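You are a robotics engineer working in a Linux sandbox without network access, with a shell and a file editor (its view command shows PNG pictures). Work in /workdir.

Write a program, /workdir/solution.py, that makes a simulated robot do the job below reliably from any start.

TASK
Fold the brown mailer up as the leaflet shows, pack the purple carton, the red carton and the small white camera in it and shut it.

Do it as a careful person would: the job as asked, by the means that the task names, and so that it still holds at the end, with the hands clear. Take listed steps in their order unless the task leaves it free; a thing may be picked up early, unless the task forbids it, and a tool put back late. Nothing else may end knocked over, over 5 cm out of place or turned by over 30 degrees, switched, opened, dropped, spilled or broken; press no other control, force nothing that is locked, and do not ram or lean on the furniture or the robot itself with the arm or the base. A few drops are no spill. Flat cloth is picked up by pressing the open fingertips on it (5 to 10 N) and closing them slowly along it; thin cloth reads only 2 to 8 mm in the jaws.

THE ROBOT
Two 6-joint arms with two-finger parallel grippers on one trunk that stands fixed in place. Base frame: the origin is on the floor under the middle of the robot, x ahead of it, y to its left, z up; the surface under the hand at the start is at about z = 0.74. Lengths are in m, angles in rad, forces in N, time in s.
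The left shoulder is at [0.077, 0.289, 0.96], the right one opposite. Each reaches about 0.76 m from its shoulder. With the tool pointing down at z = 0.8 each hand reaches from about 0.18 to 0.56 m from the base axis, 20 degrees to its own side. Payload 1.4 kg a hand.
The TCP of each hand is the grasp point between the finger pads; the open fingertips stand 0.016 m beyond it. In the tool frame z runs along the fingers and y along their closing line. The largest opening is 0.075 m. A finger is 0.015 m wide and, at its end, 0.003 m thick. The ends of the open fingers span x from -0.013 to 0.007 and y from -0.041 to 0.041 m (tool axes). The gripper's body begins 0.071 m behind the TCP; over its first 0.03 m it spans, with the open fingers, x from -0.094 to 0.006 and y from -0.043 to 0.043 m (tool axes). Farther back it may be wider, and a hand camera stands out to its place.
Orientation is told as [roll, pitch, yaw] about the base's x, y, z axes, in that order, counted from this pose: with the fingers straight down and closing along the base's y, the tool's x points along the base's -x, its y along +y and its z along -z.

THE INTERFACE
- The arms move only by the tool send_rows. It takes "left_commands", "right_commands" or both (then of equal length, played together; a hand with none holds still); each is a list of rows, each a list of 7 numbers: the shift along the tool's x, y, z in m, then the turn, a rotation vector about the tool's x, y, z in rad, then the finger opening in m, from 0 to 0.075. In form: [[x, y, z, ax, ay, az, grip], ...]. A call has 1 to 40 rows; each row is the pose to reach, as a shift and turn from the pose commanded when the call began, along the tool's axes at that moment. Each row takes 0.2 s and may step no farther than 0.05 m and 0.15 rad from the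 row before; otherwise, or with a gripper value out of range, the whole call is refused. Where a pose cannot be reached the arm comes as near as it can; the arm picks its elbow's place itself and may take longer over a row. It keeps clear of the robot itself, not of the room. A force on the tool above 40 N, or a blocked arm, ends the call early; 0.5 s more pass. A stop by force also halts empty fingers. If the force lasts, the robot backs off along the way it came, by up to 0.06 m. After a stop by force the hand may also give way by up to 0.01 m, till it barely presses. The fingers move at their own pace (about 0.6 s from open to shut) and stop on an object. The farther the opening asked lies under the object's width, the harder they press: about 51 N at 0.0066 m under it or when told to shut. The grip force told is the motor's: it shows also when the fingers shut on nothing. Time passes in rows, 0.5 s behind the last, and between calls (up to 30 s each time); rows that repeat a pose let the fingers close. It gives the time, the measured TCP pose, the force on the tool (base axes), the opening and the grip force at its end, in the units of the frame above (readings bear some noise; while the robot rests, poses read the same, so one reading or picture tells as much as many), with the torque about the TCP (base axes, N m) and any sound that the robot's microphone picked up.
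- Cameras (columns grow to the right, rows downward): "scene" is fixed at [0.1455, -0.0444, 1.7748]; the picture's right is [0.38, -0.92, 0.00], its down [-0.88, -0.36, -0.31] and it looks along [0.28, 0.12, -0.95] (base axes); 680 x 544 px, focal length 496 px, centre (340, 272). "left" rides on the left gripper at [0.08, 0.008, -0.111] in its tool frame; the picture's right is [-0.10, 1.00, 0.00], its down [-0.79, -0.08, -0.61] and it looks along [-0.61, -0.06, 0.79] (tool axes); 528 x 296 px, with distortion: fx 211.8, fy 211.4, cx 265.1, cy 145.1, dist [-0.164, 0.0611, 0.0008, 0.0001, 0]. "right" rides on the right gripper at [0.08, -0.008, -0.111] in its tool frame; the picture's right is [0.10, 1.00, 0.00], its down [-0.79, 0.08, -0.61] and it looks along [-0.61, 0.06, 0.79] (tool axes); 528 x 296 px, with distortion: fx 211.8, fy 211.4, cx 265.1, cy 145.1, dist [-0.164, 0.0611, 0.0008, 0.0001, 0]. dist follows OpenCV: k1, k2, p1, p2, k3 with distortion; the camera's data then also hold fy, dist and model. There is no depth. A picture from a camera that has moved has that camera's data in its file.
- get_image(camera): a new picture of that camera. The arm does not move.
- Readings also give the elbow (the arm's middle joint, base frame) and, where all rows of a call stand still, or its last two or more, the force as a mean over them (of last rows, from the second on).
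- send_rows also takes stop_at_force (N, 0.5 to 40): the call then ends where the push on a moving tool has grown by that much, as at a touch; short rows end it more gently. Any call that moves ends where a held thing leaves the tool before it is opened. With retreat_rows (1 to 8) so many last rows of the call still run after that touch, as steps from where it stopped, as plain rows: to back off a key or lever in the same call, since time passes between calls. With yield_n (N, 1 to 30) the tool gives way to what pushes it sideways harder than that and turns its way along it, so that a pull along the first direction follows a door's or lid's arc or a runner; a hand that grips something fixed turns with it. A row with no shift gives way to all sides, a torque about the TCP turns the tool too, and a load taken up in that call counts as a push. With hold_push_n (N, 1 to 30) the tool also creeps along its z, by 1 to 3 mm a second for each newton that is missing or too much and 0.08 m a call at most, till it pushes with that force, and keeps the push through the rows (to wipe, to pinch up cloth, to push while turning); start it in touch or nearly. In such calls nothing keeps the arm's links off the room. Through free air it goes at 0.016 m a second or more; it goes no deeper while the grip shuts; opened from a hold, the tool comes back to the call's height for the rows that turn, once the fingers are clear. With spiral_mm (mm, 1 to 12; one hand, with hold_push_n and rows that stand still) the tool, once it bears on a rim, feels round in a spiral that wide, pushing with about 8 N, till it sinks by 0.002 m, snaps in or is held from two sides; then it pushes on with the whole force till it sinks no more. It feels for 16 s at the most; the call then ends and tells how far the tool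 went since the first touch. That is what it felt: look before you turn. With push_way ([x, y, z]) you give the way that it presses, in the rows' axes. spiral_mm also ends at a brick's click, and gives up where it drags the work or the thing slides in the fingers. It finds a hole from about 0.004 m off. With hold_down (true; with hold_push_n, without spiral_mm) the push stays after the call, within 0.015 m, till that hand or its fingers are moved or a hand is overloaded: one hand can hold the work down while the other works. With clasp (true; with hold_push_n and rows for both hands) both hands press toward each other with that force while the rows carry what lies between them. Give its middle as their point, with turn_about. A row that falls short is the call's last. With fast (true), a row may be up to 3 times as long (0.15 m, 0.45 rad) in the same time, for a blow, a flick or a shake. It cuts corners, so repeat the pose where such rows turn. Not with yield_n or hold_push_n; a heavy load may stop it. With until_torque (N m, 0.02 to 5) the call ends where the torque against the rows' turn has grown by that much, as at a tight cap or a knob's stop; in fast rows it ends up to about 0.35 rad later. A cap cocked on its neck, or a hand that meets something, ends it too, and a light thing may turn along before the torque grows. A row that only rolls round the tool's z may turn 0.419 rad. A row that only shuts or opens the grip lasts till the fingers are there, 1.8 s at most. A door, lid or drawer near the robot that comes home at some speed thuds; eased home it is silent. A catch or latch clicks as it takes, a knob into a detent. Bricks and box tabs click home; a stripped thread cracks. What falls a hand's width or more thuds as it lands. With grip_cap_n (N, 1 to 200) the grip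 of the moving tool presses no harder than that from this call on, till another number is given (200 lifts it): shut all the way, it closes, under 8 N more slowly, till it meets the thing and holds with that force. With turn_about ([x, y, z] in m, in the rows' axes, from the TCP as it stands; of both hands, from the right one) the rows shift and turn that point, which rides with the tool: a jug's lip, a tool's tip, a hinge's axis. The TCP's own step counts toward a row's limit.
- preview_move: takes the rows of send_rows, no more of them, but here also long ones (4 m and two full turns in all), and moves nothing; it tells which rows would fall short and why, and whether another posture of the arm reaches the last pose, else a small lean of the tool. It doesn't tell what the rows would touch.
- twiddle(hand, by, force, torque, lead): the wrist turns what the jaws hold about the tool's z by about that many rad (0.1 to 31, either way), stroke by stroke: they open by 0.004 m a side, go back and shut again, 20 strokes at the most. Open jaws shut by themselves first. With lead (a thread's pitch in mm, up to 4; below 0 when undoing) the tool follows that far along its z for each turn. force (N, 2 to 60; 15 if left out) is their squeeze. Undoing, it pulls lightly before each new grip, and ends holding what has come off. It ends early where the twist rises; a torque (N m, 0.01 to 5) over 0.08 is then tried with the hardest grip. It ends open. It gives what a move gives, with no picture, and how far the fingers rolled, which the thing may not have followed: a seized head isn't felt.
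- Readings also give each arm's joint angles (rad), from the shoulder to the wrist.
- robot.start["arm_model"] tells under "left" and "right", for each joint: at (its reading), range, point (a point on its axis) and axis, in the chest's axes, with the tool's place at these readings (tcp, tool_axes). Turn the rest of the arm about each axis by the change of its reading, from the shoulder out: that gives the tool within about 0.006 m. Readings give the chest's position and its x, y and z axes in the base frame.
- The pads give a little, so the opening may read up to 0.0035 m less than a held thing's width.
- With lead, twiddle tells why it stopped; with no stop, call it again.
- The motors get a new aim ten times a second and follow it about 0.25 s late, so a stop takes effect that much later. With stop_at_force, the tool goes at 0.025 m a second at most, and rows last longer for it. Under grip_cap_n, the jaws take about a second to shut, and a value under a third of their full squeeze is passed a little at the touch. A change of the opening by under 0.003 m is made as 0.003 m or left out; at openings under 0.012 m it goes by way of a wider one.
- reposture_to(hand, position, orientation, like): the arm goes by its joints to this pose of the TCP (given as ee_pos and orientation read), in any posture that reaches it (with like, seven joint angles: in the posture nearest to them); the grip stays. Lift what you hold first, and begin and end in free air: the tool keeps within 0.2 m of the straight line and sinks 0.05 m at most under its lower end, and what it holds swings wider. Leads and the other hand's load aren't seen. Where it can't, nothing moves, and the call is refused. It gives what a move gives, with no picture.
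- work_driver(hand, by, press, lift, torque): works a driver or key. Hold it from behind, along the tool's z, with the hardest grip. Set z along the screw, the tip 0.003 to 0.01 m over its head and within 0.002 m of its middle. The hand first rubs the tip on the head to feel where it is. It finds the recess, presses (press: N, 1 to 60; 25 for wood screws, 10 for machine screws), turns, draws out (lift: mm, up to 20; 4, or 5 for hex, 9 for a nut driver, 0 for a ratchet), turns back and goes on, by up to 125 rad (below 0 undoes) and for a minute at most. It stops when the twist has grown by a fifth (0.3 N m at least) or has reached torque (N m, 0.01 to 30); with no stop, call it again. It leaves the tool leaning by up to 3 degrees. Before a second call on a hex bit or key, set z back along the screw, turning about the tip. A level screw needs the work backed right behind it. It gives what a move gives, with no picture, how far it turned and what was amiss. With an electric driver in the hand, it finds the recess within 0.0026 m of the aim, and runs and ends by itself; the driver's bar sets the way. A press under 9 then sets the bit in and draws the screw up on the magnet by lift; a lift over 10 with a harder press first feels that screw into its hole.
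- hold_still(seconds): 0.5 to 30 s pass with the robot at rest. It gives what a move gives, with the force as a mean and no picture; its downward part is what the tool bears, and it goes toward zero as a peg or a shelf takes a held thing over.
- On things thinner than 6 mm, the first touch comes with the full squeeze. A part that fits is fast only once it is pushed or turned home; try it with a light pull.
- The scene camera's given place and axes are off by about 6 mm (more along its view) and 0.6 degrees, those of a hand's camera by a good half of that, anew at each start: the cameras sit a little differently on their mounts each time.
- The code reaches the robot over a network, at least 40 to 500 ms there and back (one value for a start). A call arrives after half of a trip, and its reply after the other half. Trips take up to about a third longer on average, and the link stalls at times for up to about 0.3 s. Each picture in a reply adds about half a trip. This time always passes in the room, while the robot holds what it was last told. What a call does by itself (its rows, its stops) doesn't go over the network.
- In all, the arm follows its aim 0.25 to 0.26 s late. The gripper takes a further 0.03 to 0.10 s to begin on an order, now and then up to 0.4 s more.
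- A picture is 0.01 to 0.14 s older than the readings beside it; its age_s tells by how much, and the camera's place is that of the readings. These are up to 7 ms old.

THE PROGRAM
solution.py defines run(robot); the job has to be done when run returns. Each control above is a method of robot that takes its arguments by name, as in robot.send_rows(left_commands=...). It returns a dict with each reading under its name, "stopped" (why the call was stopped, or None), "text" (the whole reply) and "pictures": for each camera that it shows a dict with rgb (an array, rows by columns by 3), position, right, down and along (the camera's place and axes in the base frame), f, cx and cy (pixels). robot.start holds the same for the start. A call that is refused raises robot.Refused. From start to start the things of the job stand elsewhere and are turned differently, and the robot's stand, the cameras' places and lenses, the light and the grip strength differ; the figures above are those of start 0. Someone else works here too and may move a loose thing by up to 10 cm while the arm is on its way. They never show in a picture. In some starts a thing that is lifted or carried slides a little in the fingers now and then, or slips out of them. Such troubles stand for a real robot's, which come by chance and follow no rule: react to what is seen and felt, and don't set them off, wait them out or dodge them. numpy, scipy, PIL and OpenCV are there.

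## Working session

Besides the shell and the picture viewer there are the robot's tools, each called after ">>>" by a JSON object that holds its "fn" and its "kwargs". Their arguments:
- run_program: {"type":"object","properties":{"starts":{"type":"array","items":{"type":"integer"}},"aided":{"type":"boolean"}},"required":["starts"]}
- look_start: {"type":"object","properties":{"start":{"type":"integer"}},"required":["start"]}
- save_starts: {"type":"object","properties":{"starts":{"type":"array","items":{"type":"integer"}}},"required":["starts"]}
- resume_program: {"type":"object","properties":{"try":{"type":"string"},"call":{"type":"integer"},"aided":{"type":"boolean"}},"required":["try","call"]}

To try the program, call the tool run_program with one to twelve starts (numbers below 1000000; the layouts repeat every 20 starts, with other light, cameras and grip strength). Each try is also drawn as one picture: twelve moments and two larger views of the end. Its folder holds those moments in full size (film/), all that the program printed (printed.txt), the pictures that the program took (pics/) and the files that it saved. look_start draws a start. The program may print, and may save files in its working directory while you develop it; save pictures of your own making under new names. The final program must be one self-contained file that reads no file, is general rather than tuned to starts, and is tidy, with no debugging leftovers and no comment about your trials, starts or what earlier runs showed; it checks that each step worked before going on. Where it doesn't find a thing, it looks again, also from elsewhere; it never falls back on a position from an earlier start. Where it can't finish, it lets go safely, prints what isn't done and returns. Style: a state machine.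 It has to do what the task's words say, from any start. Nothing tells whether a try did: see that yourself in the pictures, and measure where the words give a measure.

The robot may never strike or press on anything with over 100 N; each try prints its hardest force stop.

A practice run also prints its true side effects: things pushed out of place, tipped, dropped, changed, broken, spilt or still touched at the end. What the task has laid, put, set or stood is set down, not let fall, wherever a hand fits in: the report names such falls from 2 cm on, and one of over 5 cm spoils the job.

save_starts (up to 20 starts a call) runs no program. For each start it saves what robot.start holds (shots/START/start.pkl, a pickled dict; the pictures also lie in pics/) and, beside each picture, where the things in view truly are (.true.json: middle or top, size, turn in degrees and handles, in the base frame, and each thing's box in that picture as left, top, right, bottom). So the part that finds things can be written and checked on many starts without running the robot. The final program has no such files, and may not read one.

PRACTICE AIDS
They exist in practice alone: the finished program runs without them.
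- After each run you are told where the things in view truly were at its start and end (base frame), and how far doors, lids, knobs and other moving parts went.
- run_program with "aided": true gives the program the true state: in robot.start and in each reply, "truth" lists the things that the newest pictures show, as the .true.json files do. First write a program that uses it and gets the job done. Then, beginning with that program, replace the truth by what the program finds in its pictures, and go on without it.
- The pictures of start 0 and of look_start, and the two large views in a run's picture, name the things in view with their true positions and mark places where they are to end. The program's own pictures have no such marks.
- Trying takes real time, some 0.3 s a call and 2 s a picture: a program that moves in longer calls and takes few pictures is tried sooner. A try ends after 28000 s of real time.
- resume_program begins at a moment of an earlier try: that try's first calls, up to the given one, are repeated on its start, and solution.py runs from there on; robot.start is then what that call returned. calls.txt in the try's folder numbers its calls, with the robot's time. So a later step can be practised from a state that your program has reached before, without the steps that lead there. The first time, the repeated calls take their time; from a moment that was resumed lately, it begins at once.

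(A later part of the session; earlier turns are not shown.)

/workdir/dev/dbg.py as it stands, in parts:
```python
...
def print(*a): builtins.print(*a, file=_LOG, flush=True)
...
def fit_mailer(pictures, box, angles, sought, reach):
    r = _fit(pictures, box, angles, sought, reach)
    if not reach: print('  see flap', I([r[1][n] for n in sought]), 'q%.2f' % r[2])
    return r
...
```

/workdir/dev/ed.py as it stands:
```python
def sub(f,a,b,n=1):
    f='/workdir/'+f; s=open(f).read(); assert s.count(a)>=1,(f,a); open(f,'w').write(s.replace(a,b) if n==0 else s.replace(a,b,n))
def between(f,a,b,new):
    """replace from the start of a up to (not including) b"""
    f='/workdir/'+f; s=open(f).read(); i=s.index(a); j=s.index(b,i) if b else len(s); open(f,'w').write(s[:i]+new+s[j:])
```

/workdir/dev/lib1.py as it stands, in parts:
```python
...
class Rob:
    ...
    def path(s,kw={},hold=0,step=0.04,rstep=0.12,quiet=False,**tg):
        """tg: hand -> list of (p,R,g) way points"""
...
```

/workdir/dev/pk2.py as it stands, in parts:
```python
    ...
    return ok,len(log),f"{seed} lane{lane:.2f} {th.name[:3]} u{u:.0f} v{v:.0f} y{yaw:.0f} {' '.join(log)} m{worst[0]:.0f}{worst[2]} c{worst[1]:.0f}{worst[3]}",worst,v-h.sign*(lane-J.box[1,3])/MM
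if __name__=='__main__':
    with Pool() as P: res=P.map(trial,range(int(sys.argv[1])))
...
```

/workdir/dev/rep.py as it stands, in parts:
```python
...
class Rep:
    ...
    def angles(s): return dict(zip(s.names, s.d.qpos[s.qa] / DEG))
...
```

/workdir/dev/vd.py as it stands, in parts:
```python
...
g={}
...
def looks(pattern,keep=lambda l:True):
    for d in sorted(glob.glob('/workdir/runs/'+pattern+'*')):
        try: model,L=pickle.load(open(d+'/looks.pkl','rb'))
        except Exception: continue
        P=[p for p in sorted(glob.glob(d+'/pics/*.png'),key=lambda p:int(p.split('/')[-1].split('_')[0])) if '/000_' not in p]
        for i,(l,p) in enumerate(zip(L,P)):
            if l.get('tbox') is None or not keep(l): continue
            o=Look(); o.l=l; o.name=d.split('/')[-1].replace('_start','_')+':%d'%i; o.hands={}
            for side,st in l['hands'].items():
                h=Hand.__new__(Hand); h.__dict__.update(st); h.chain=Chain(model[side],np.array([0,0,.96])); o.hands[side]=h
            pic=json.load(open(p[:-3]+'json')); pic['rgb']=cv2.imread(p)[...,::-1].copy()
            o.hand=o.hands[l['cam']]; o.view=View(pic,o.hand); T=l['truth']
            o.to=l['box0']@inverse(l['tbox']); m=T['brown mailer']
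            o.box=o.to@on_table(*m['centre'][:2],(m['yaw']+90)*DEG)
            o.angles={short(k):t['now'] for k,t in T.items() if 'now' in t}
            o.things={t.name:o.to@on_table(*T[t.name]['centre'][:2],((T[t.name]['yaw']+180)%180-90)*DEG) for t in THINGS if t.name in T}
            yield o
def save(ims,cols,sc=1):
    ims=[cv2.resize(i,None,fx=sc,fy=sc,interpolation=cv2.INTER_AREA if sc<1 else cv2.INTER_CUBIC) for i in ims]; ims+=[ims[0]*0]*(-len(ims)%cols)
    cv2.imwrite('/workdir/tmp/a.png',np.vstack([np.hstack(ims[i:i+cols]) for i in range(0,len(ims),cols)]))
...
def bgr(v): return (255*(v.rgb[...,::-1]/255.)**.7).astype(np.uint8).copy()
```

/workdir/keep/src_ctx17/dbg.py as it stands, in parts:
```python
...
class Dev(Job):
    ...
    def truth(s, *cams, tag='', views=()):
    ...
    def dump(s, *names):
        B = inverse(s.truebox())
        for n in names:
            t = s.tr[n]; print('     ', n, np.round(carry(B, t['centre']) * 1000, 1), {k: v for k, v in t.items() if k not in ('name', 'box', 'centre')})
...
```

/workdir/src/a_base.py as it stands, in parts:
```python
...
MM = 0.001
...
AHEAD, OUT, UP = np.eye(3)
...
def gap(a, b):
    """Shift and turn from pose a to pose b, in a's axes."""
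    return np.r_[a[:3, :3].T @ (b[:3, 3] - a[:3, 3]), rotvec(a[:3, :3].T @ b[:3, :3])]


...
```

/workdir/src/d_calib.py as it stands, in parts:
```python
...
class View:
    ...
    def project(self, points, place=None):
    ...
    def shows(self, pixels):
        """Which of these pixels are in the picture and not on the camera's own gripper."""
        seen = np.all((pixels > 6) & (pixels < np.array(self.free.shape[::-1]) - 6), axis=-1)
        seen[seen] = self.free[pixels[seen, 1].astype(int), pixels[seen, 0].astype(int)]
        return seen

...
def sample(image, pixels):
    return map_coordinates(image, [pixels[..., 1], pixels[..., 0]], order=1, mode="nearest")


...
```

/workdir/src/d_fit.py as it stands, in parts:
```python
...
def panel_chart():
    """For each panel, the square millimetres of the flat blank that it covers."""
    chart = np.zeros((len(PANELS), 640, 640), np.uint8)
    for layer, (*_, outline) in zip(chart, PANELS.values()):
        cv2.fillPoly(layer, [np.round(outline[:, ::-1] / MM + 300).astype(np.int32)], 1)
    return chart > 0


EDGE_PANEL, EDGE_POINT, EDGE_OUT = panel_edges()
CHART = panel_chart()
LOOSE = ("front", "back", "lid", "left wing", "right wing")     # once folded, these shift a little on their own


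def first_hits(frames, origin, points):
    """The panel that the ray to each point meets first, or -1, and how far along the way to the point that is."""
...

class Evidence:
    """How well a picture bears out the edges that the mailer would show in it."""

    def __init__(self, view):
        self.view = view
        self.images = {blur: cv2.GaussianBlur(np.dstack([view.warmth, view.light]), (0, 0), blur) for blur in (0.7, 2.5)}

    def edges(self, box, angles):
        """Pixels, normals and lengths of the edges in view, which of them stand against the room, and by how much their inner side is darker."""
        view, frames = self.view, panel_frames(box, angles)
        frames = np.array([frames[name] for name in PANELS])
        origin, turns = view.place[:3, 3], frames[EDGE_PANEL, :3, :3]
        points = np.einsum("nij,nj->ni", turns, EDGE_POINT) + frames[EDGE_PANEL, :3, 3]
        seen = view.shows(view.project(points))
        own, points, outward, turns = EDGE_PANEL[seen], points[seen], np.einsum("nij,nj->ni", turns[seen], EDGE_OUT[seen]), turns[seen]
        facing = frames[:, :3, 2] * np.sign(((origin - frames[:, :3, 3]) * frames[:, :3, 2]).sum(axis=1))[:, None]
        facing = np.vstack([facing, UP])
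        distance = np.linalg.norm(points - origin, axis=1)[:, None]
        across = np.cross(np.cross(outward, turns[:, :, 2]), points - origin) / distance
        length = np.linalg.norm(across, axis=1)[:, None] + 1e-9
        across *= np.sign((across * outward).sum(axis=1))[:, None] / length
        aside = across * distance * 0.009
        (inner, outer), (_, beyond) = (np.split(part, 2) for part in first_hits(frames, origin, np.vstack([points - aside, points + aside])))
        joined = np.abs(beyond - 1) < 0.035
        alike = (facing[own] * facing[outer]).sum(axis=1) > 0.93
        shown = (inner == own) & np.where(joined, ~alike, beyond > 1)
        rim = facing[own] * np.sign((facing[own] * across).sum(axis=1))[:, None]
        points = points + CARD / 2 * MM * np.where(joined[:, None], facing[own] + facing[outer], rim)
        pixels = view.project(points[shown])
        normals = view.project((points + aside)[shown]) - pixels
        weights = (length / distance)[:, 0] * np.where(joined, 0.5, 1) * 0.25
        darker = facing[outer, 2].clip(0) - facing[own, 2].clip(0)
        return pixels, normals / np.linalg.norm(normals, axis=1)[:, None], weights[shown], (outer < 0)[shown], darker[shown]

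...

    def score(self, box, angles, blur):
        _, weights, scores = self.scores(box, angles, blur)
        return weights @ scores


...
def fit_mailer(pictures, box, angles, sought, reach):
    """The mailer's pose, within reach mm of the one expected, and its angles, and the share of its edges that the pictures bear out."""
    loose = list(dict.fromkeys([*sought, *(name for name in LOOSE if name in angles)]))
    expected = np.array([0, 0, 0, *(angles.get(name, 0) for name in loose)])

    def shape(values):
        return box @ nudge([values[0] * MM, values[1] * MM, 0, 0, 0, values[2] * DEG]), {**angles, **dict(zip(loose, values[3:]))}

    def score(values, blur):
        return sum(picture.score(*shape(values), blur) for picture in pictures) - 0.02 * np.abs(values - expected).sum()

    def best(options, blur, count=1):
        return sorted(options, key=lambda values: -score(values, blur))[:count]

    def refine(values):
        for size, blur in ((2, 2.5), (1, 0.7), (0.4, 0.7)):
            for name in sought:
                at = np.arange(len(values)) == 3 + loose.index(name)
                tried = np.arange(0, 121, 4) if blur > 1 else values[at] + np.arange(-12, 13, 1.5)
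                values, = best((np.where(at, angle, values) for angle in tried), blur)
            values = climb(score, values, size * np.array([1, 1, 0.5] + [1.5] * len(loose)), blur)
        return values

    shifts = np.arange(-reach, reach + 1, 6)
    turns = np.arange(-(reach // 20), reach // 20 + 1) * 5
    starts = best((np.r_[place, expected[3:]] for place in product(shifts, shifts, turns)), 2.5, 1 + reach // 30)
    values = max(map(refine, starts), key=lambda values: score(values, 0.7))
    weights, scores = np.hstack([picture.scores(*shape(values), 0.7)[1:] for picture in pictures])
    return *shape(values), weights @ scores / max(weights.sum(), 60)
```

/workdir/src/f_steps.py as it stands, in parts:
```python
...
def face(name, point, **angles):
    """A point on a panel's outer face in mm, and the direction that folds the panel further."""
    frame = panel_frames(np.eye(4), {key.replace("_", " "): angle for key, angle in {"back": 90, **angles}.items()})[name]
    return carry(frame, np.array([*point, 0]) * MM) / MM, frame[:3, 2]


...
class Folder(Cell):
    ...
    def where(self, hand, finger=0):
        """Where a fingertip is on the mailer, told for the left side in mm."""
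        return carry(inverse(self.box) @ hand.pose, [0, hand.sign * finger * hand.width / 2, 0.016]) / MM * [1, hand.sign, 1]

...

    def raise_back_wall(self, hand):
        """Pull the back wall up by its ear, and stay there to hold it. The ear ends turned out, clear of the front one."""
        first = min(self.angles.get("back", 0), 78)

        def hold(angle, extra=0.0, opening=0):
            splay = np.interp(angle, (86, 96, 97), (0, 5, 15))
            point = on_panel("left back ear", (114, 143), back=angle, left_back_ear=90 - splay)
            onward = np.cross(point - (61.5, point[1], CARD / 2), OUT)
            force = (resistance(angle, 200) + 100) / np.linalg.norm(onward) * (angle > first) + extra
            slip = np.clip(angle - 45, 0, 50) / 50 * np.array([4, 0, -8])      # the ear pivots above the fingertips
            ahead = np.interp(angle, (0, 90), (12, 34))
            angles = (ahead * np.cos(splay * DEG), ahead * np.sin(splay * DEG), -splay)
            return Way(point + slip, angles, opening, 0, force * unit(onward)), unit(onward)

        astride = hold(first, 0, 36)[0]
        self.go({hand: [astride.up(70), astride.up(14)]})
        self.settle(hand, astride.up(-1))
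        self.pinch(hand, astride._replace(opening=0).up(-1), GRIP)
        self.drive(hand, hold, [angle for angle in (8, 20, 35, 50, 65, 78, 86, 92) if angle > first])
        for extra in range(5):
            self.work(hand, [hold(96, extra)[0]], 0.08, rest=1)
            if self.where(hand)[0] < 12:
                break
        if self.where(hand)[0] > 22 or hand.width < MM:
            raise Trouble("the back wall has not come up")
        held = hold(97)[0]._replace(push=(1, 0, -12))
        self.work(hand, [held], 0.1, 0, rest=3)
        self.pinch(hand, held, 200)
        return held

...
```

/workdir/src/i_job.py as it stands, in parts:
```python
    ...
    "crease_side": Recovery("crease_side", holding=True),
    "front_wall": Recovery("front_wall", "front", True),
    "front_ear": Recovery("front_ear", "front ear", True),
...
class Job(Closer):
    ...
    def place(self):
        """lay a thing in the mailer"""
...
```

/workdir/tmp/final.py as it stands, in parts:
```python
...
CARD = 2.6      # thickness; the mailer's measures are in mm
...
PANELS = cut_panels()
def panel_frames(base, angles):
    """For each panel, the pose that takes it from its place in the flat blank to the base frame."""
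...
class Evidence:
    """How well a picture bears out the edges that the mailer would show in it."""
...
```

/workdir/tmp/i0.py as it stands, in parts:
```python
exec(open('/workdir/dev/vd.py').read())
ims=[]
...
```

View /workdir/tmp/a.png

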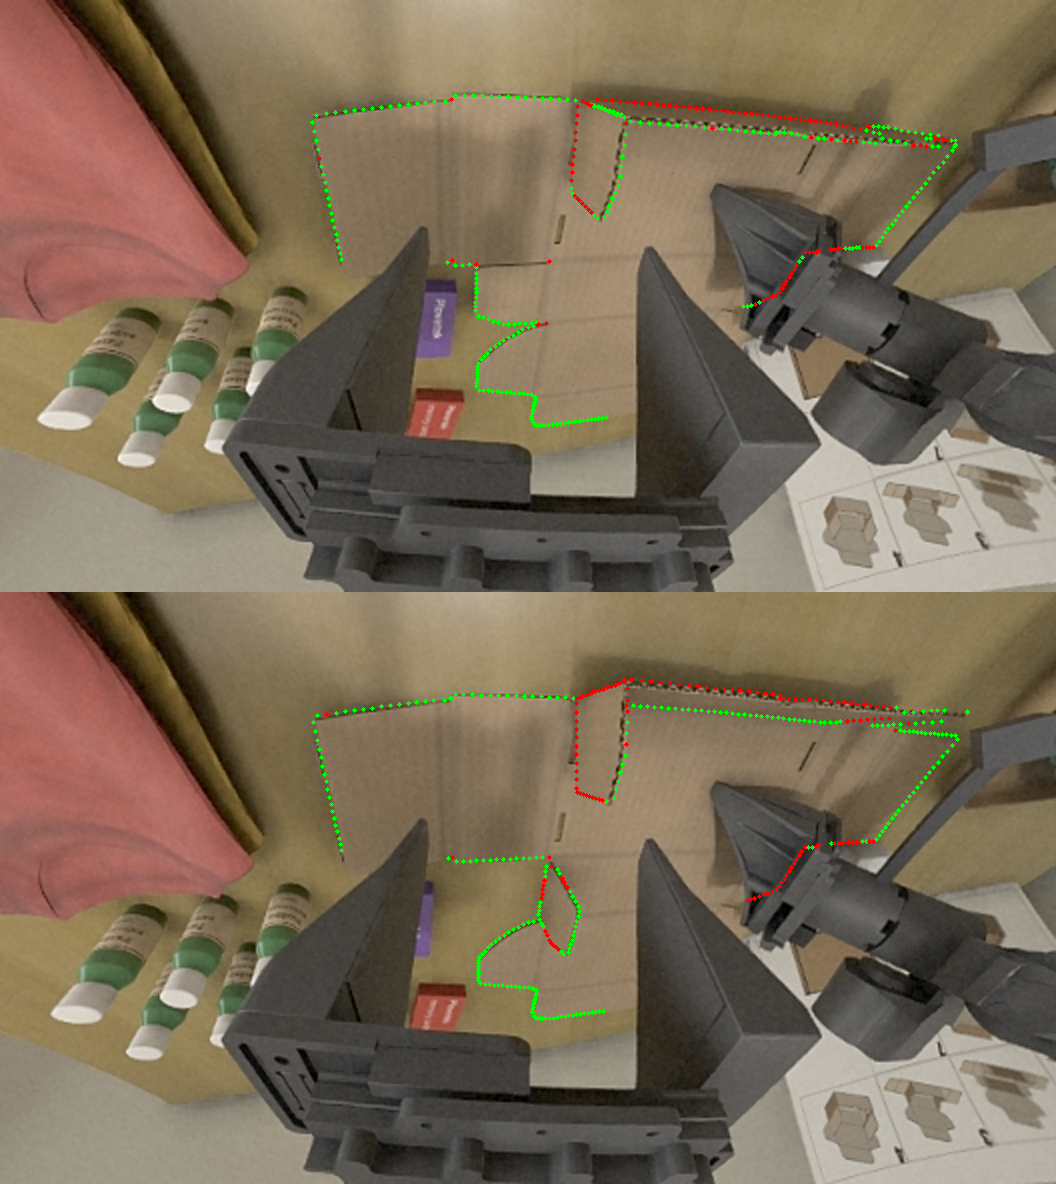

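```bash
cd /workdir && sed -n 1,60p src/d_calib.py; ls runs | wc -l; ls -d runs/09[0-6]* runs/08[0-9]* | tr '\n' ' '; ls dev
```

```text
# ---------------------------------------------------------------- pictures

class View:
    """A picture with the place of its camera."""

    def __init__(self, picture, hand=None):
        self.rgb, self.hand = picture["rgb"], hand
        self.focal = np.array([picture["f"], picture.get("fy", picture["f"])])
        self.centre = np.array([picture["cx"], picture["cy"]])
        self.dist = np.array(picture.get("dist", np.zeros(5)))
        u, _, v = np.linalg.svd(np.array([picture["right"], picture["down"], picture["along"]]).T)
        self.given = pose(picture["position"], u @ v)
        if hand:
            self.joints, self.width = hand.joints + hand.bend(hand.joints, hand.heading), hand.width
            self.seat = inverse(hand.chain.forward(hand.joints)) @ self.given
        self.place = self.expected()
        logs = np.log(cv2.GaussianBlur(self.rgb.astype(np.float32), (0, 0), 0.8) + 4)
        self.light = logs.mean(axis=2)
        self.warmth = logs @ np.float32([1, -1.5, 0.5])     # higher on card than on the table, in light and shade
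        self.yellow = logs[..., 0] - logs[..., 2]
        self.free = ~self.own_gripper()

    def expected(self):
        if not self.hand:
            return self.given
        return self.hand.chain.forward(self.joints + self.hand.offset) @ self.seat @ nudge(self.hand.mount)

    def project(self, points, place=None):
        local = carry(inverse(self.place if place is None else place), points)
        depth = np.maximum(local[..., 2], 1e-3)
        x, y = local[..., 0] / depth, local[..., 1] / depth
        k1, k2, p1, p2, _ = self.dist
        r2 = np.minimum(x * x + y * y, 9.0)
        scale = 1 + k1 * r2 + k2 * r2 * r2
        flat = np.stack([x * scale + 2 * p1 * x * y + p2 * (r2 + 2 * x * x),
                         y * scale + p1 * (r2 + 2 * y * y) + 2 * p2 * x * y], axis=-1)
        return np.clip(flat * self.focal + self.centre, -5000, 5000)

    def shows(self, pixels):
        """Which of these pixels are in the picture and not on the camera's own gripper."""
        seen = np.all((pixels > 6) & (pixels < np.array(self.free.shape[::-1]) - 6), axis=-1)
        seen[seen] = self.free[pixels[seen, 1].astype(int), pixels[seen, 0].astype(int)]
        return seen

    def own_gripper(self):
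        """Mask of the pixels that the camera's own gripper covers."""
        mask = np.zeros(self.rgb.shape[:2], np.uint8)
        if self.hand:
            for sign in (1, -1):
                finger = np.array([(7, 0, 16), (7, 3, 16), (-8, 0, 16), (7, 0, -70), (7, 27, -60), (-94, 0, -60),
                                   (-94, 25, -60), (7, 27, -75)]) * MM
                pixels = self.project((finger + [0, self.width / 2, 0]) * [1, sign, 1], self.seat @ nudge(self.hand.mount))
                cv2.fillConvexPoly(mask, cv2.convexHull(pixels.astype(np.int32)), 1)
            mask[222:, 130:400] = 1
            mask = cv2.dilate(mask, np.ones((17, 17), np.uint8))
        return mask > 0


126
runs/080_start13 runs/081_start13 runs/082_start13 runs/083_start13 runs/084_start13 runs/085_start6 runs/086_start6 runs/087_start6 runs/088_start6 runs/089_start6 runs/090_start20 runs/091_start20 runs/092_start21 runs/092_start22 runs/092_start23 runs/092_start25 runs/092_start27 runs/092_start28 runs/093_start28 runs/094_start23 runs/094_start24 runs/094_start26 runs/094_start29 runs/094_start30 runs/094_start32 runs/095_start32 runs/096_start30 runs/096_start31 runs/096_start32 runs/096_start33 runs/096_start34 runs/096_start36 dbg.py
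e1.py
e10.py
e11.py
e12.py
e13.py
e14.py
e15.py
e16.py
e17.py
e18.py
e19.py
e2.py
e20.py
e21.py
e22.py
e23.py
e24.py
e25.py
e26.py
e27.py
e28.py
e29.py
e3.py
e30.py
e31.py
e32.py
e33.py
e34.py
e35.py
e36.py
e37.py
e38.py
e39.py
e4.py
e5.py
e6.py
e7.py
e8.py
e9.py
ed.py
f.sh
fitflat.py
g.sh
go.py
grasps.py
k.sh
k2.py
l.sh
layouts.py
ld.py
lib0.py
lib1.py
lk.py
mailer.py
mk.sh
mont.py
p.sh
pk.py
pk2.py
q.sh
r1.py
r2.py
r3.py
r4.py
rep.py
s.sh
sag.py
st.py
top.py
v.sh
vd.py
vis.py
```

```bash
cd /workdir && cat > dev/vb.py <<'E'
# vision benchmark: sought angles against truth.  usage: vb.py TAG [name filter]
import sys,os; sys.path.insert(0,'/workdir/dev'); os.environ['OMP_NUM_THREADS']='1'; os.environ['OPENBLAS_NUM_THREADS']='1'
from vd import *
import vd, multiprocessing as mp
cv2.setNumThreads(1)
flt=sys.argv[2] if len(sys.argv)>2 else ''
def groups(run):
    G=[]
    for o in looks(run,lambda l:l['tag']=='see'):
        l=o.l
        if G and G[-1][-1].l['names']==l['names'] and G[-1][-1].l['state']==l['state'] and l['n']-G[-1][-1].l['n']<=2 and G[-1][-1].l['cam']==l['cam']: G[-1].append(o)
        else: G.append([o])
    return G
def do(run):
    out=[]
    for G in groups(run):
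        o=G[0]; names=o.l['names']
        if flt and not any(flt in n for n in names): continue
        two=o.l['state'] in ('front_wall','back_wall','clamp','ears_in','wing','inspect') and names
        G=G[:2 if two else 1]; t=time.time()
        box,ang,q=fit_mailer([Evidence(x.view) for x in G],o.l['box'],o.l['angles'],names,12)
        out.append((o.name,o.l['state'],[(n,ang[n],G[-1].angles.get(n,0)) for n in names],gap(G[-1].box,box)[[0,1,5]]*[1e3,1e3,57.3],q,time.time()-t))
    return out
if __name__=='__main__':
    runs=[d.split('/')[-1] for d in sorted(glob.glob('/workdir/runs/0[7-9]*')+glob.glob('/workdir/runs/1*')) if os.path.exists(d+'/looks.pkl') and int(d.split('/')[-1][:3])>=int(os.environ.get('FROM',80))]
    with mp.Pool(2) as p: R=sum(p.map(do,runs,1),[])
    pickle.dump(R,open('/workdir/tmp/vb_%s.pkl'%sys.argv[1],'wb'))
    by={}
    for name,st,A,e,q,t in R:
        for n,a,tr in A: by.setdefault((st,n.replace('left ','').replace('right ','')),[]).append((a-tr,name,tr))
    for k,v in by.items():
        e=np.array([x[0] for x in v]); print(k,len(e),'med %.1f p90 %.1f'%(np.median(e),np.percentile(abs(e),90)),' '.join('%s(%.0f/%.0f)'%(n,d+tr,tr) for d,n,tr in v if abs(d)>7)[:260])
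    E=np.array([r[3] for r in R]); Q=np.array([r[4] for r in R])
    print('pose p50',np.median(abs(E),0),'p95',np.percentile(abs(E),95,0),'q p2/p10/p50',(100*np.percentile(Q,[2,10,50])).round(),'t %.2f'%np.mean([r[5] for r in R]))
E
time python3 dev/vb.py base
```

```text
('wing', 'wing') 30 med 0.9 p90 2.3 092_27:50(114/98)
('inspect', 'lid') 13 med 0.2 p90 2.9 
('front_wall', 'front') 25 med -0.2 p90 4.1 
('front_ear', 'front ear') 40 med 0.0 p90 44.6 096_34:26(-14/92) 096_34:27(38/92) 096_34:28(48/92) 096_34:29(46/92) 096_34:30(36/92)
('back_ear', 'back ear') 45 med -0.1 p90 29.5 092_21:34(42/52) 096_32:35(42/52) 096_34:36(70/98) 096_34:37(70/100) 096_34:38(70/99) 096_34:39(71/101) 096_34:40(71/101) 096_34:41(71/101) 096_34:42(71/100) 096_34:43(71/102)
('back_wall', 'back') 21 med -1.2 p90 4.7 094_29:39(115/57) 094_29:46(140/62)
('clamp', 'front') 20 med -0.1 p90 0.9 
('clamp', 'back') 20 med 0.8 p90 1.7 
('clamp', 'front ear') 1 med 0.5 p90 0.5 
('clamp', 'back ear') 1 med -2.6 p90 2.6 
('ears_in', 'front ear') 60 med -1.7 p90 86.4 096_31:46(30/89) 096_31:60(30/89) 096_31:65(15/89) 096_31:70(32/89) 096_32:66(52/90) 096_32:74(-0/90) 096_33:49(0/93) 096_33:54(4/93) 096_33:59(4/93) 096_33:64(4/93) 096_33:69(6/93) 096_33:77(6/93) 096_33:82(8/93)
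('ears_in', 'back ear') 60 med -2.2 p90 85.3 096_31:46(5/90) 096_31:60(10/90) 096_31:65(15/90) 096_31:70(7/90) 096_32:66(44/90) 096_32:74(1/90) 096_33:49(5/98) 096_33:54(-1/98) 096_33:59(2/98) 096_33:64(2/98) 096_33:69(22/98) 096_33:77(0/98) 096_33:82(19/98)
('recover', 'back') 4 med -40.2 p90 52.7 094_26:43(39/92) 094_29:48(36/64) 094_29:57(40/92)
pose p50 [1.1 0.8 0.3] p95 [2.7 2.7 1.2] q p2/p10/p50 [11. 21. 36.] t 0.47
real	2m17.772s
user	4m17.798s
sys	0m0.984s
```

```bash
cd /workdir && cp -r src tmp/src_096 && python3 - <<'E'
import sys; sys.path.insert(0,'dev'); from ed import *
f='src/d_fit.py'
sub(f,'''CHART = panel_chart()
''','''CHART = panel_chart()
EDGE_CUT = ~CHART.any(axis=0)[tuple(((EDGE_POINT + 0.002 * EDGE_OUT)[:, :2] / MM + 300.5).astype(int).T)]      # not a crease
''')
between(f,'    def edges(self, box, angles):','    def score(self, box','''    def sample(self, points, aside, offsets, blur):
        """Warmth and light at these offsets, in pixels, across an edge."""
        pixels = self.view.project(points)
        normals = self.view.project(points + aside) - pixels
        lines = pixels + np.array(offsets)[:, None, None] * normals / np.linalg.norm(normals, axis=1)[:, None]
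        return cv2.remap(self.images[blur], *np.float32(lines).transpose(2, 0, 1), cv2.INTER_LINEAR).transpose(2, 0, 1)

    def scores(self, box, angles, blur):
        """Weights and scores of the edges in view: a step in colour or shade marks an outline, a dark line the card's cut face."""
        view, frames = self.view, panel_frames(box, angles)
        frames = np.array([frames[name] for name in PANELS])
        origin, turns = view.place[:3, 3], frames[EDGE_PANEL, :3, :3]
        points = np.einsum("nij,nj->ni", turns, EDGE_POINT) + frames[EDGE_PANEL, :3, 3]
        seen = view.shows(view.project(points))
        if not seen.any():
            return np.zeros((2, 1))
        own, points, outward, turns = EDGE_PANEL[seen], points[seen], np.einsum("nij,nj->ni", turns[seen], EDGE_OUT[seen]), turns[seen]
        facing = frames[:, :3, 2] * np.sign(((origin - frames[:, :3, 3]) * frames[:, :3, 2]).sum(axis=1))[:, None]
        facing = np.vstack([facing, UP])
        distance = np.linalg.norm(points - origin, axis=1)[:, None]
        across = np.cross(np.cross(outward, turns[:, :, 2]), points - origin) / distance
        length = np.linalg.norm(across, axis=1)[:, None] + 1e-9
        across *= np.sign((across * outward).sum(axis=1))[:, None] / length
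        aside, weights = across * distance * 0.009, 0.25 * (length / distance)[:, 0]
        (inner, outer), (within, beyond) = (np.split(part, 2) for part in first_hits(frames, origin, np.vstack([points - aside, points + aside])))

        joined = np.abs(beyond - 1) < 0.035
        alike = (facing[own] * facing[outer]).sum(axis=1) > 0.93
        outline = (inner == own) * np.where(joined, 0.5 * ~alike, beyond > 1)
        rim = facing[own] * np.sign((facing[own] * across).sum(axis=1))[:, None]
        corners = points + CARD / 2 * MM * np.where(joined[:, None], facing[own] + facing[outer], rim)
        warmth, light = -np.diff(self.sample(corners, aside, (-1 - blur, 1 + blur), blur), axis=1)[:, 0]
        darker = facing[outer, 2].clip(0) - facing[own, 2].clip(0)
        shaded = np.abs(darker) > 0.25
        colour = np.tanh(warmth / 0.09)
        shade = np.tanh(np.where(shaded, -np.sign(darker) * light, np.abs(light)) / 0.35)
        step = np.where(outer < 0, np.where(shaded, 0.5 * colour + 0.7 * shade, colour), shade)

        cut = EDGE_CUT[seen] * (np.minimum(within, beyond) > 0.95) * np.clip(2 * (outward * (origin - points) / distance).sum(axis=1) - 0.4, 0, 1)
        one, middle, other = self.sample(points, aside, (-2 - blur, 0, 2 + blur), blur)[1]
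        line = np.tanh(((one + other) / 2 - middle - LOP * np.abs(one - other)) / LINE)
        return np.r_[weights * outline, WL * weights * cut], np.r_[step, line] - 0.2

''')
sub(f,'''        _, weights, scores = self.scores(box, angles, blur)
        return weights @ scores''','''        return np.dot(*self.scores(box, angles, blur))''')
sub(f,"picture.scores(*shape(values), 0.7)[1:] for","picture.scores(*shape(values), 0.7) for")
sub(f,'class Evidence:','''import os; LOP, LINE, WL = map(float, os.environ.get('P', '0.25 0.2 1').split())
class Evidence:''')
E
cat dev/ed.py; python3 - <<'E'
import sys; sys.path.insert(0,'/workdir/dev')
from vd import *
for run in ('096_start34','096_start30','092_start21','094_start26'):
  for o in looks(run,lambda l:l['tag']=='see' and l['names'] and l['state'] in('front_ear','back_ear')):
    if run=='096_start34' and o.name[-2:] not in('26','36'): continue
    E=Evidence(o.view); n=o.l['names'][0]
    sc=np.array([E.score(o.box,{**o.angles,n:a},0.7) for a in range(0,121,4)]); w,s=E.scores(o.box,o.angles,.7); h=len(w)//2
    print(o.name,n,'%.0f'%o.angles[n],4*sc.argmax(),'line w%.0f s%.2f'%(w[h:].sum(),w[h:]@s[h:]/w[h:].sum()),'step w%.0f s%.2f'%(w[:h].sum(),w[:h]@s[:h]/w[:h].sum()),(sc-np.median(sc)).round().astype(int)[::1])
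E
```

```text
def sub(f,a,b,n=1):
    f='/workdir/'+f; s=open(f).read(); assert s.count(a)>=1,(f,a); open(f,'w').write(s.replace(a,b) if n==0 else s.replace(a,b,n))
def between(f,a,b,new):
    """replace from the start of a up to (not including) b"""
    f='/workdir/'+f; s=open(f).read(); i=s.index(a); j=s.index(b,i) if b else len(s); open(f,'w').write(s[:i]+new+s[j:])
096_34:26 right front ear 92 88 line w63 s-0.17 step w216 s0.27 [-7 -6 -5 -3 -2 -1  0  0  3  1  2  2  0  0 -1 -2 -1 -2 -2 -1  1  3 13 12 -2  0  2  2  2  3  3]
096_34:36 right back ear 98 100 line w70 s-0.07 step w219 s0.18 [-3 -6 -5 -4 -2 -2 -2 -1 -1 -1 -1 -3 -3 -1  0  1  3  6  7  5  3  2  0 -3  8 14  4  3  3  3  2]
096_30:24 left front ear 92 88 line w65 s-0.50 step w207 s0.39 [ 0 -1  0  0 -1 -1 -1  0  1  1  2  3  4  2 -1 -1  1  2  4  6  9 10 13 10  2 -3 -3 -2 -2 -3 -3]
096_30:26 left back ear 98 96 line w68 s-0.61 step w223 s0.41 [ -8 -10  -9  -8  -6  -6   0   0   0   1   1 -11 -12 -12  -9  -8  -7  -6  -4  -1   3   3   4   8  17  14   7   4   4   3   3]
096_30:29 right front ear 92 88 line w70 s-0.67 step w236 s0.30 [-5 -4 -3 -2 -1  0  2  2  1  1  3  3  1 -1 -2  0 -1  1  5  5  8 12 18 15  4 -2 -2 -1 -1  0 -1]
096_30:32 right back ear 98 96 line w73 s-0.39 step w248 s0.36 [ -7  -8  -7  -7  -5  -6  -1  -1   0   1   0 -12 -12 -11  -8  -7  -6  -3   5   6   5   4   5   7  20  17   7   5   5   4   4]
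092_21:26 left front ear 92 88 line w64 s-0.64 step w211 s0.34 [-5 -2  0 -1  0  3  4  2  0  1  3  0 -1 -2 -2  0  3  5  5  7 11  9 12 10  1 -4 -3 -2 -2 -1 -2]
092_21:28 left back ear 99 96 line w67 s-0.43 step w229 s0.41 [ -7  -7  -7  -7  -6  -6   0   0   0  -1   0 -12 -12  -9  -8  -7  -7  -2   5   6   5   5   6   9  21  16   6   4   4   4   3]
092_21:31 right front ear 92 88 line w71 s-0.90 step w232 s0.13 [ 0  0  0 -2 -1  0  1  2  1  2  2  2  0 -2 -3 -2 -2  1  2  5  9 12 16 11  3 -3 -3 -2 -1 -1 -1]
092_21:34 right back ear 52 48 line w70 s-0.67 step w239 s0.23 [-4 -5 -3  0  1  2  4  3  3  4  8  8  9  1 -6 -1  0  2  2  3  2 -1  0 -1 -1 -1 -1 -1 -1 -1 -1]
092_21:35 right back ear 99 100 line w73 s-0.57 step w253 s0.30 [ -8  -9  -8  -8  -7  -7   0   0   0   0  -1 -12 -11  -9  -7  -7  -6  -3   4   6   4   3   3   5  16  17   7   5   4   3   3]
094_26:26 right front ear 92 88 line w63 s-0.34 step w214 s0.36 [-3 -5 -4 -4 -2 -1  4  5  2  2  4  5  5  2  0 -1 -1  1  3  6 11 14 17 11 -2 -3 -3 -2 -2 -2 -2]
094_26:31 right back ear 99 96 line w66 s-0.53 step w228 s0.39 [ -7 -10 -10  -9  -7  -7  -2  -1   0   1   1 -11 -11  -9  -7  -7  -6  -1   7   8   6   6   7  13  24  13   6   5   5   5   5]
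094_26:34 left front ear 92 80 line w69 s-0.66 step w239 s0.28 [-8 -6 -2  0  4  4  2  1  1  0  0  0  0 -2 -3  0  3  5  5  7  9  7  7  7 -2 -6 -5 -3 -3 -2 -3]
094_26:37 left back ear 98 96 line w71 s-0.39 step w253 s0.40 [ -8 -11 -10  -9  -7  -6  -1   0   0   0   0 -13 -12  -9  -8  -8  -7  -3   4   6   6   6   7  13  23  11   5   4   4   4   4]
```

```bash
cd /workdir && python3 - <<'E'
import sys; sys.path.insert(0,'dev'); from ed import *
f='src/d_fit.py'
sub(f,"        return np.r_[weights * outline, WL * weights * cut], np.r_[step, line] - 0.2","""        counted = np.maximum(outline, cut) + 1e-9
        return weights * counted, (outline * step + WL * cut * line.clip(0)) / counted - 0.2""")
E
cat > tmp/t2.py <<'E'
import sys; sys.path.insert(0,'/workdir/dev')
from vd import *
import vd
L=[o for o in looks('09',lambda l:l['tag']=='see' and l['names'] and l['state'] in('front_ear','back_ear')) if not(o.name.startswith('096_34') and o.name[-2:] not in('26','28','36','40'))]
EE=[Evidence(o.view) for o in L]
for P in [(0,.2,0),(.25,.2,1),(.5,.2,1),(.25,.1,1),(.25,.3,1.5),(.5,.15,1.5),(0,.3,1),(.25,.2,2),(.5,.2,2)]:
    vd.g.update(LOP=P[0],LINE=P[1],WL=P[2]); M={'front_ear':[],'back_ear':[]}
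    for o,E in zip(L,EE):
        n=o.l['names'][0]; A=np.arange(0,121,2.); t=o.angles[n]
        if t<70: continue
        sc=np.array([E.score(o.box,{**o.angles,n:a},0.7) for a in A])
        M[o.l['state']].append(sc[abs(A-t)<6].max()-sc[abs(A-t)>11].max())
    print(P,*['%s min %s med %.1f'%(k,np.sort(v)[:5],np.median(v)) for k,v in M.items()])
E
python3 tmp/t2.py
```

```text
(0, 0.2, 0) front_ear min [1.2 4.8 5.1 5.3 5.5] med 9.0 back_ear min [2.5 3.3 6.3 7.5 8.2] med 9.8
(0.25, 0.2, 1) front_ear min [4.1 4.8 4.8 4.9 6. ] med 8.0 back_ear min [6.6 7.8 9.  9.3 9.3] med 12.9
(0.5, 0.2, 1) front_ear min [4.6 4.8 5.6 5.9 6.4] med 9.0 back_ear min [6.3 7.4 7.4 8.  8.2] med 10.4
(0.25, 0.1, 1) front_ear min [3.6 3.6 4.1 4.9 5.2] med 7.9 back_ear min [ 7.7  9.3 10.5 11.  11.3] med 14.3
(0.25, 0.3, 1.5) front_ear min [4.  4.7 4.7 5.  6. ] med 8.3 back_ear min [7.2 8.8 9.2 9.4 9.6] med 13.3
(0.5, 0.15, 1.5) front_ear min [4.5 4.5 6.  6.3 6.3] med 9.2 back_ear min [8.2 8.5 8.6 8.6 8.7] med 11.0
(0, 0.3, 1) front_ear min [3.9 4.2 5.  5.  5.1] med 8.6 back_ear min [ 5.9  6.7  9.8 11.7 11.8] med 14.2
(0.25, 0.2, 2) front_ear min [3.1 3.4 4.3 4.5 5.1] med 8.0 back_ear min [11.2 11.3 11.5 11.7 11.8] med 15.8
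(0.5, 0.2, 2) front_ear min [4.4 4.5 6.1 6.3 6.3] med 9.3 back_ear min [7.9 8.1 8.2 8.3 8.3] med 10.9
```

```bash
cd /workdir && python3 - <<'E'
import sys; sys.path.insert(0,'dev'); from ed import *
f='src/d_fit.py'
sub(f,"import os; LOP, LINE, WL = map(float, os.environ.get('P', '0.25 0.2 1').split())\n","")
sub(f,"line = np.tanh(((one + other) / 2 - middle - LOP * np.abs(one - other)) / LINE)","line = 1.5 * np.tanh((np.minimum(one, other) - middle).clip(0) / 0.15)")
sub(f,"WL * cut * line.clip(0)","cut * line")
sub(f,"""                tried = np.arange(0, 121, 4) if blur > 1 else values[at] + np.arange(-12, 13, 1.5)
                values, = best((np.where(at, angle, values) for angle in tried), blur)""","""                values, = best([values, *(np.where(at, angle, values) for angle in np.arange(0, 121, 1 + 1.5 * size))], blur)""")
E
time python3 dev/vb.py line
```

```text
('wing', 'wing') 30 med 1.6 p90 3.1 092_27:50(108/98) 092_27:53(108/98) 094_23:51(108/98)
('inspect', 'lid') 13 med 0.0 p90 4.3 
('front_wall', 'front') 25 med -0.5 p90 8.3 092_27:24(70/79) 094_29:24(70/79) 096_32:28(69/77) 096_36:26(70/78)
('front_ear', 'front ear') 40 med -0.8 p90 2.2 094_26:34(2/92) 096_32:39(3/92)
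('back_ear', 'back ear') 45 med -0.6 p90 2.2 092_21:34(42/52)
('back_wall', 'back') 21 med -0.6 p90 4.2 094_29:39(115/57) 094_29:46(120/62)
('clamp', 'front') 20 med -0.1 p90 1.5 094_29:53(66/73)
('clamp', 'back') 20 med 0.6 p90 1.8 
('clamp', 'front ear') 1 med 2.2 p90 2.2 
('clamp', 'back ear') 1 med -0.7 p90 0.7 
('ears_in', 'front ear') 60 med -1.8 p90 82.7 096_31:46(7/89) 096_31:60(13/89) 096_31:65(12/89) 096_31:70(12/89) 096_32:66(52/90) 096_32:74(-1/90) 096_33:49(2/93) 096_33:54(1/93) 096_33:59(1/93) 096_33:64(2/93) 096_33:69(4/93)
('ears_in', 'back ear') 60 med -2.0 p90 89.0 096_31:46(8/90) 096_31:60(14/90) 096_31:65(18/90) 096_31:70(13/90) 096_32:66(50/90) 096_32:74(2/90) 096_33:49(3/98) 096_33:54(-1/98) 096_33:59(2/98) 096_33:64(-2/98) 096_33:69(-2/98) 096_33:77(-2/98) 096_33:82(19/98)
('recover', 'back') 4 med -40.2 p90 52.7 094_26:43(39/92) 094_29:41(58/26) 094_29:48(36/64) 094_29:57(40/92)
pose p50 [1.  0.9 0.3] p95 [3.3 2.7 1.2] q p2/p10/p50 [11. 24. 38.] t 0.78
real	3m40.250s
user	7m2.619s
sys	0m0.911s
```

```bash
cd /workdir && cat > dev/vo.py <<'E'
# overlay: vo.py RUN:i ...   left: fitted, right: true
import sys; sys.path.insert(0,'/workdir/dev')
from vd import *
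import vd
ims=[]
def draw(o,box,ang):
    E=Evidence(o.view); pts=[]; s0=E.sample
    def spy(p,a,off,b):
        pts.append(o.view.project(p)); return s0(p,a,off,b)
    E.sample=spy; w,s=E.scores(box,ang,.7)
    im=cv2.resize(bgr(o.view),None,fx=1.5,fy=1.5,interpolation=cv2.INTER_CUBIC)
    for p,ww,q in zip(pts[0],w,s):
        if ww>.05: cv2.circle(im,(int(p[0]*1.5+.5),int(p[1]*1.5+.5)),1,(255,255,0) if q>.8 else (0,255,0) if q>0.1 else (0,0,255),-1)
    return im[20:330,120:760], w@s
for a in sys.argv[1:]:
    r,i=a.split(':')
    o=[o for o in looks(r.replace('_','_start')) if o.name==a][0]; names=o.l['names']
    box,ang,q=fit_mailer([Evidence(o.view)],o.l['box'],o.l['angles'],names,12)
    (a1,s1),(a2,s2)=draw(o,box,ang),draw(o,o.box,{**o.l['angles'],**{k:v for k,v in o.angles.items() if k in names or k in o.l['angles']}})
    print(a,{k:(round(v),round(o.angles.get(k,0))) for k,v in ang.items()},gap(o.box,box)[[0,1,5]]*[1e3,1e3,57.3],'%.1f vs true %.1f'%(s1,s2)); ims+=[a1,a2]
save(ims,2,1)
E
python3 dev/vo.py 094_26:34 096_32:39 096_36:25
```

```text
094_26:34 {'right inner': (14, 13), 'front': (79, 79), 'right front ear': (92, 92), 'right back ear': (98, 95), 'left inner': (14, 12), 'left front ear': (2, 92)} [-9.1  2.4  0.8] 59.7 vs true 73.1
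096_32:39 {'right inner': (14, 15), 'front': (77, 78), 'right front ear': (92, 92), 'right back ear': (98, 97), 'left inner': (14, 15), 'left front ear': (3, 92)} [-8.6  1.   0.8] 58.1 vs true 84.0
096_36:25 {'left inner': (14, 16)} [0.7 0.5 0.2] 59.1 vs true 58.7
```

View /workdir/tmp/a.png

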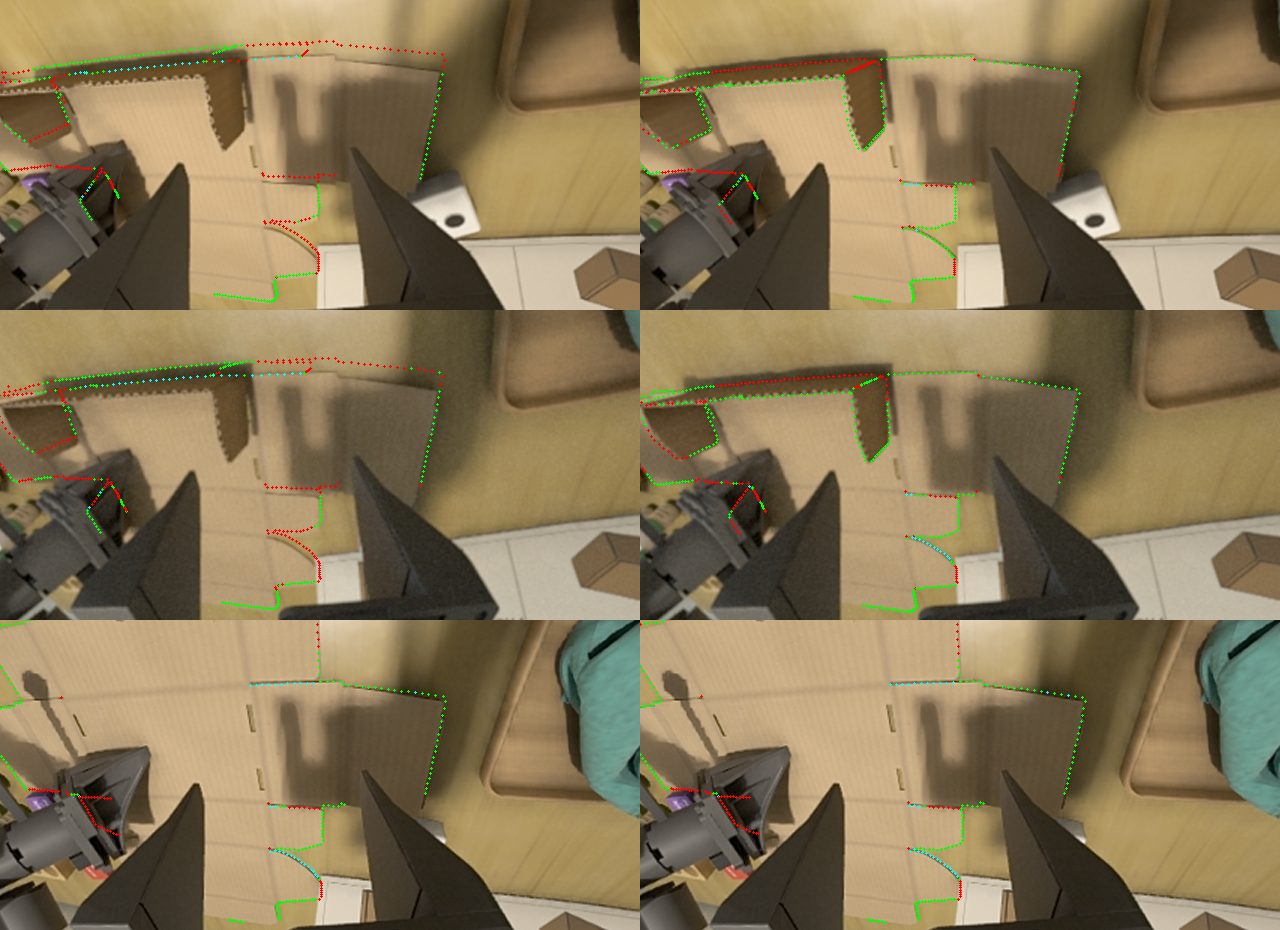

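```bash
cd /workdir && python3 - <<'E'
import sys; sys.path.insert(0,'dev'); from ed import *
f='src/d_fit.py'
sub(f,"cut = EDGE_CUT[seen] * (np.minimum(within, beyond) > 0.95) * np.clip(2 * (outward * (origin - points) / distance).sum(axis=1) - 0.4, 0, 1)",
"""cut = np.clip(2 * (outward * (origin - points) / distance).sum(axis=1) - 0.4, 0, 1)
        cut *= EDGE_CUT[seen] & (np.minimum(within, beyond) > 0.95) & (blur < 1)""")
sub(f,"line = 1.5 * np.tanh(","line = np.tanh(")
sub(f,"    values = max(map(refine, starts),","    values = max(map(refine, np.unique([expected, *starts], axis=0)),")
E
time python3 dev/vb.py line2 | cut -c1-200
```

```text
('wing', 'wing') 30 med 1.1 p90 2.3 
('inspect', 'lid') 13 med 0.0 p90 2.8 
('front_wall', 'front') 25 med -0.3 p90 1.8 
('front_ear', 'front ear') 40 med -0.3 p90 1.7 
('back_ear', 'back ear') 45 med -0.5 p90 2.1 
('back_wall', 'back') 21 med -1.0 p90 3.2 094_29:46(120/62)
('clamp', 'front') 20 med 0.2 p90 0.9 
('clamp', 'back') 20 med 0.8 p90 1.8 094_29:53(121/92)
('clamp', 'front ear') 1 med 0.9 p90 0.9 
('clamp', 'back ear') 1 med -1.6 p90 1.6 
('ears_in', 'front ear') 60 med -2.4 p90 77.3 096_31:46(29/89) 096_31:60(12/89) 096_31:65(12/89) 096_31:70(14/89) 096_32:66(52/90) 096_32:74(-1/90) 096_33:49(2/93) 096_33:54(1/93) 096_33:59(2/93) 096_
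('ears_in', 'back ear') 60 med -1.9 p90 88.6 096_31:46(4/90) 096_31:60(8/90) 096_31:65(17/90) 096_31:70(7/90) 096_32:66(44/90) 096_32:74(2/90) 096_33:49(2/98) 096_33:54(2/98) 096_33:59(2/98) 096_33:64
('recover', 'back') 4 med -39.6 p90 52.1 094_26:43(41/92) 094_29:41(-3/26) 094_29:48(36/64) 094_29:57(40/92)
pose p50 [1.1 0.9 0.3] p95 [2.9 2.6 1.2] q p2/p10/p50 [12. 24. 36.] t 1.00
real	4m40.944s
user	9m3.158s
sys	0m0.634s
```

```bash
cd /workdir && cat dev/l.sh; dev/l.sh 096_start31 hold_floor side_lock '.' 4500
```

```text
#!/bin/bash
# dev/l.sh RUN FROM TO [regex] : log between two checkpoints
cd /workdir; awk -v a="^CK $2" -v b="^CK ${3:-zzz}" 'f&&$0~b{exit} $0~a{f=1} f' runs/$1*/out.txt | grep -E "^CK|^While|\*\*|heard|${4:-.}" | sed -E 's/ +/ /g; s/^ //; s/; the commanded.*//' | awk '{ if ($1==p && $1!="CK") { $1="" } else p=$1; print }' | cut -c1-150 | paste -sd'|' | sed 's/|CK /\n/g; s/ |/|/g; s/| /|/g' | head -c ${5:-2500}
CK hold_floor_l 179 t=280|pin 180 l[0 20 14] e[-3 -0 -3] w20.0 F1|181 l[0 20 4] e[-5 -1 4] w0.4 F6|182 l[0 20 4] e[-18 3 -10] w0.0 F28|unpin 183 r[-10 110 122] e[1 -0 3] w0.0 F1|see m3 [0 -1 0] # 
back_wall_r 185 t=292|back_wall 186 r[95 110 110] e[2 1 -1] w35.6 F-1|raise_back_wall 187 r[114 100 59] e[2 2 1] w35.6 F1|pinch 191 r[114 100 44] e[-1 -1 1] w20.8 F-0|192 r[114 100 44] e[-0 -1 3] w2.4 F1 rBE=90|drive 193 r[96 100 60] e[3 -2 -3] w2.4 F-4 back=12|194 r[62 100 69] e[-3 -2 -1] w2.8 F-1 back=43|195 r[33 100 56] e[-2 -1 4] w2.8 F5 back=66|196 r[20 102 45] e[-16 -0 -4] w2.8 F5 rBE=86 back=92|raise_back_wall 197 r[17 103 41] e[-13 -0 -0] w2.8 F8 rFE=91|198 r[18 111 40] e[-10 3 -1] w2.8 F14 rFE=79 rBE=74|pinch 199 r[18 111 40] e[-11 4 -2] w2.0 F16|back_wall 200 r[18 111 40] e[-11 4 -2] w2.0 F14|unpin 201 l[-10 110 122] e[-2 1 -1] w0.4 F-2|see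 back:93/92 m2 [0 -1 -0] # 
clamp_l 206 t=326|clamp_ears 207 l[-5 93 38] e[-5 -1 -5] w48.4 F1|pinch 212 l[-5 93 26] e[-2 0 -1] w21.6 F-1|213 l[-5 93 26] e[-1 -1 -1] w4.4 F0 lFE=99 lBE=97|214 l[-5 93 26] e[-1 -1 -1] w4.0 F0|clamp_ears 215 l[-1 93 19] e[-4 1 1] w4.0 F8 rFE=77|216 l[3 94 12] e[-3 2 -1] w4.0 F10 lFE=96 rBE=72 lBE=95 front=83 whicam+[4 0 0 0 0]|217 l[4 94 9] e[-2 3 -4] w3.6 F13 box+[3 0 -1 -1 0] whicam+[3 -1 0 0 0]|pinch 218 l[4 94 9] e[-2 4 -4] w2.8 F14|clamp 219 l[2 96 9] e[-1 -0 -4] w2.4 F14 lFE=94|leave_ear 220 r[24 108 54] e[-2 5 -2] w16.0 F1 rFE=79 rBE=75 rW=-6|221 r[10 98 105] e[0 -0 -0] w30.0 F-1 rBE=98 rW=-1 lid=-6 box+[3 0 1 1 0] purcar+[4 0 0 -2 0]|see 224 r[-15 150 125] e[-1 2 -2] w75.2 F0 lBE=93|front:84/84 back:92/92 m7 [0 -2 1] #
ears_in_r 226 t=354|see 229 r[-15 150 125] e[-2 0 -1] w75.2 F1 purcar+[3 0 0 1 0]|rFE:81/79 rBE:97/98 m3 [-0 -1 -0] #|push_ear_in 232 r[-32 126 50] e[-2 1 1] w0.0 F2 lFE=92|233 r[-30 76 50] e[-6 -5 0] w0.0 F-0 rFE=143|234 r[-26 118 120] e[-1 1 1] w0.0 F-2 rFE=93
ears_in_r-1 234 t=370|see rFE:91/93 rBE:98/98 m2 [0 -1 -0] # 
side_up_r 239 t=380|side_up 240 r[-10 245 90] e[0 2 -0] w60.0 F2|get_under 241 r[-10 259 12] e[-1 1 1] w60.0 F1|242 r[-10 259 2] e[-2 1 1] w60.0 F5|drive 243 r[-10 243 24] e[-0 -0 2] w49.6 F-1 router=4 rT=4 rinner=15|244 r[-10 220 67] e[0 1 1] w40.0 F-2 router=14 rT=10 rinner=24|245 r[-10 177 111] e[0 -0 1] w30.4 F-1 router=38 rT=12 rinner=26|246 r[-10 127 130] e[-0 -1 2] w23.2 F0 router=65 rT=10 rinner=24|lift_side 247 r[-10 245 112] e[2 2 2] w45.6 F-2 rT=1 rinner=12|248 r[-10 240 72] e[-3 2 -0] w0.0 F1 router=28|see flap [29] q0.27
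side_over_r 249 t=395|roll_side 250 r[-10 125 106] e[-1 -4 2] w12.0 F2 router=75 rT=6 rinner=18|251 r[-10 96 89] e[-0 -4 3] w23.6 F5 router=91 rT=14 rinner=28 rW=-4|drive 252 r[-10 91 85] e[-1 -4 3] w24.0 F8 rT=25 rinner=31|253 r[-10 86 78] e[-1 -1 3] w24.0 F12 rT=39 rinner=36|254 r[-8 57 77] e[-4 -0 -3] w49.6 F3 rT=49 rinner=50 rBE=101 lBE=91 rW=-2|255 r[-4 57 60] e[-7 -2 -3] w49.6 F5 rinner=70|256 r[2 60 44] e[-8 -1 -1] w44.4 F4 rinner=86 rBE=103|257 r[14 72 32] e[-8 -2 -2] w32.8 F3 rinner=105 rBE=96 box+[3 0 0 2 0]|258 r[29 90 27] e[-10 -2 -5] w15.2 F2 rT=52 rFE=90 rinner=122 rBE=90
```

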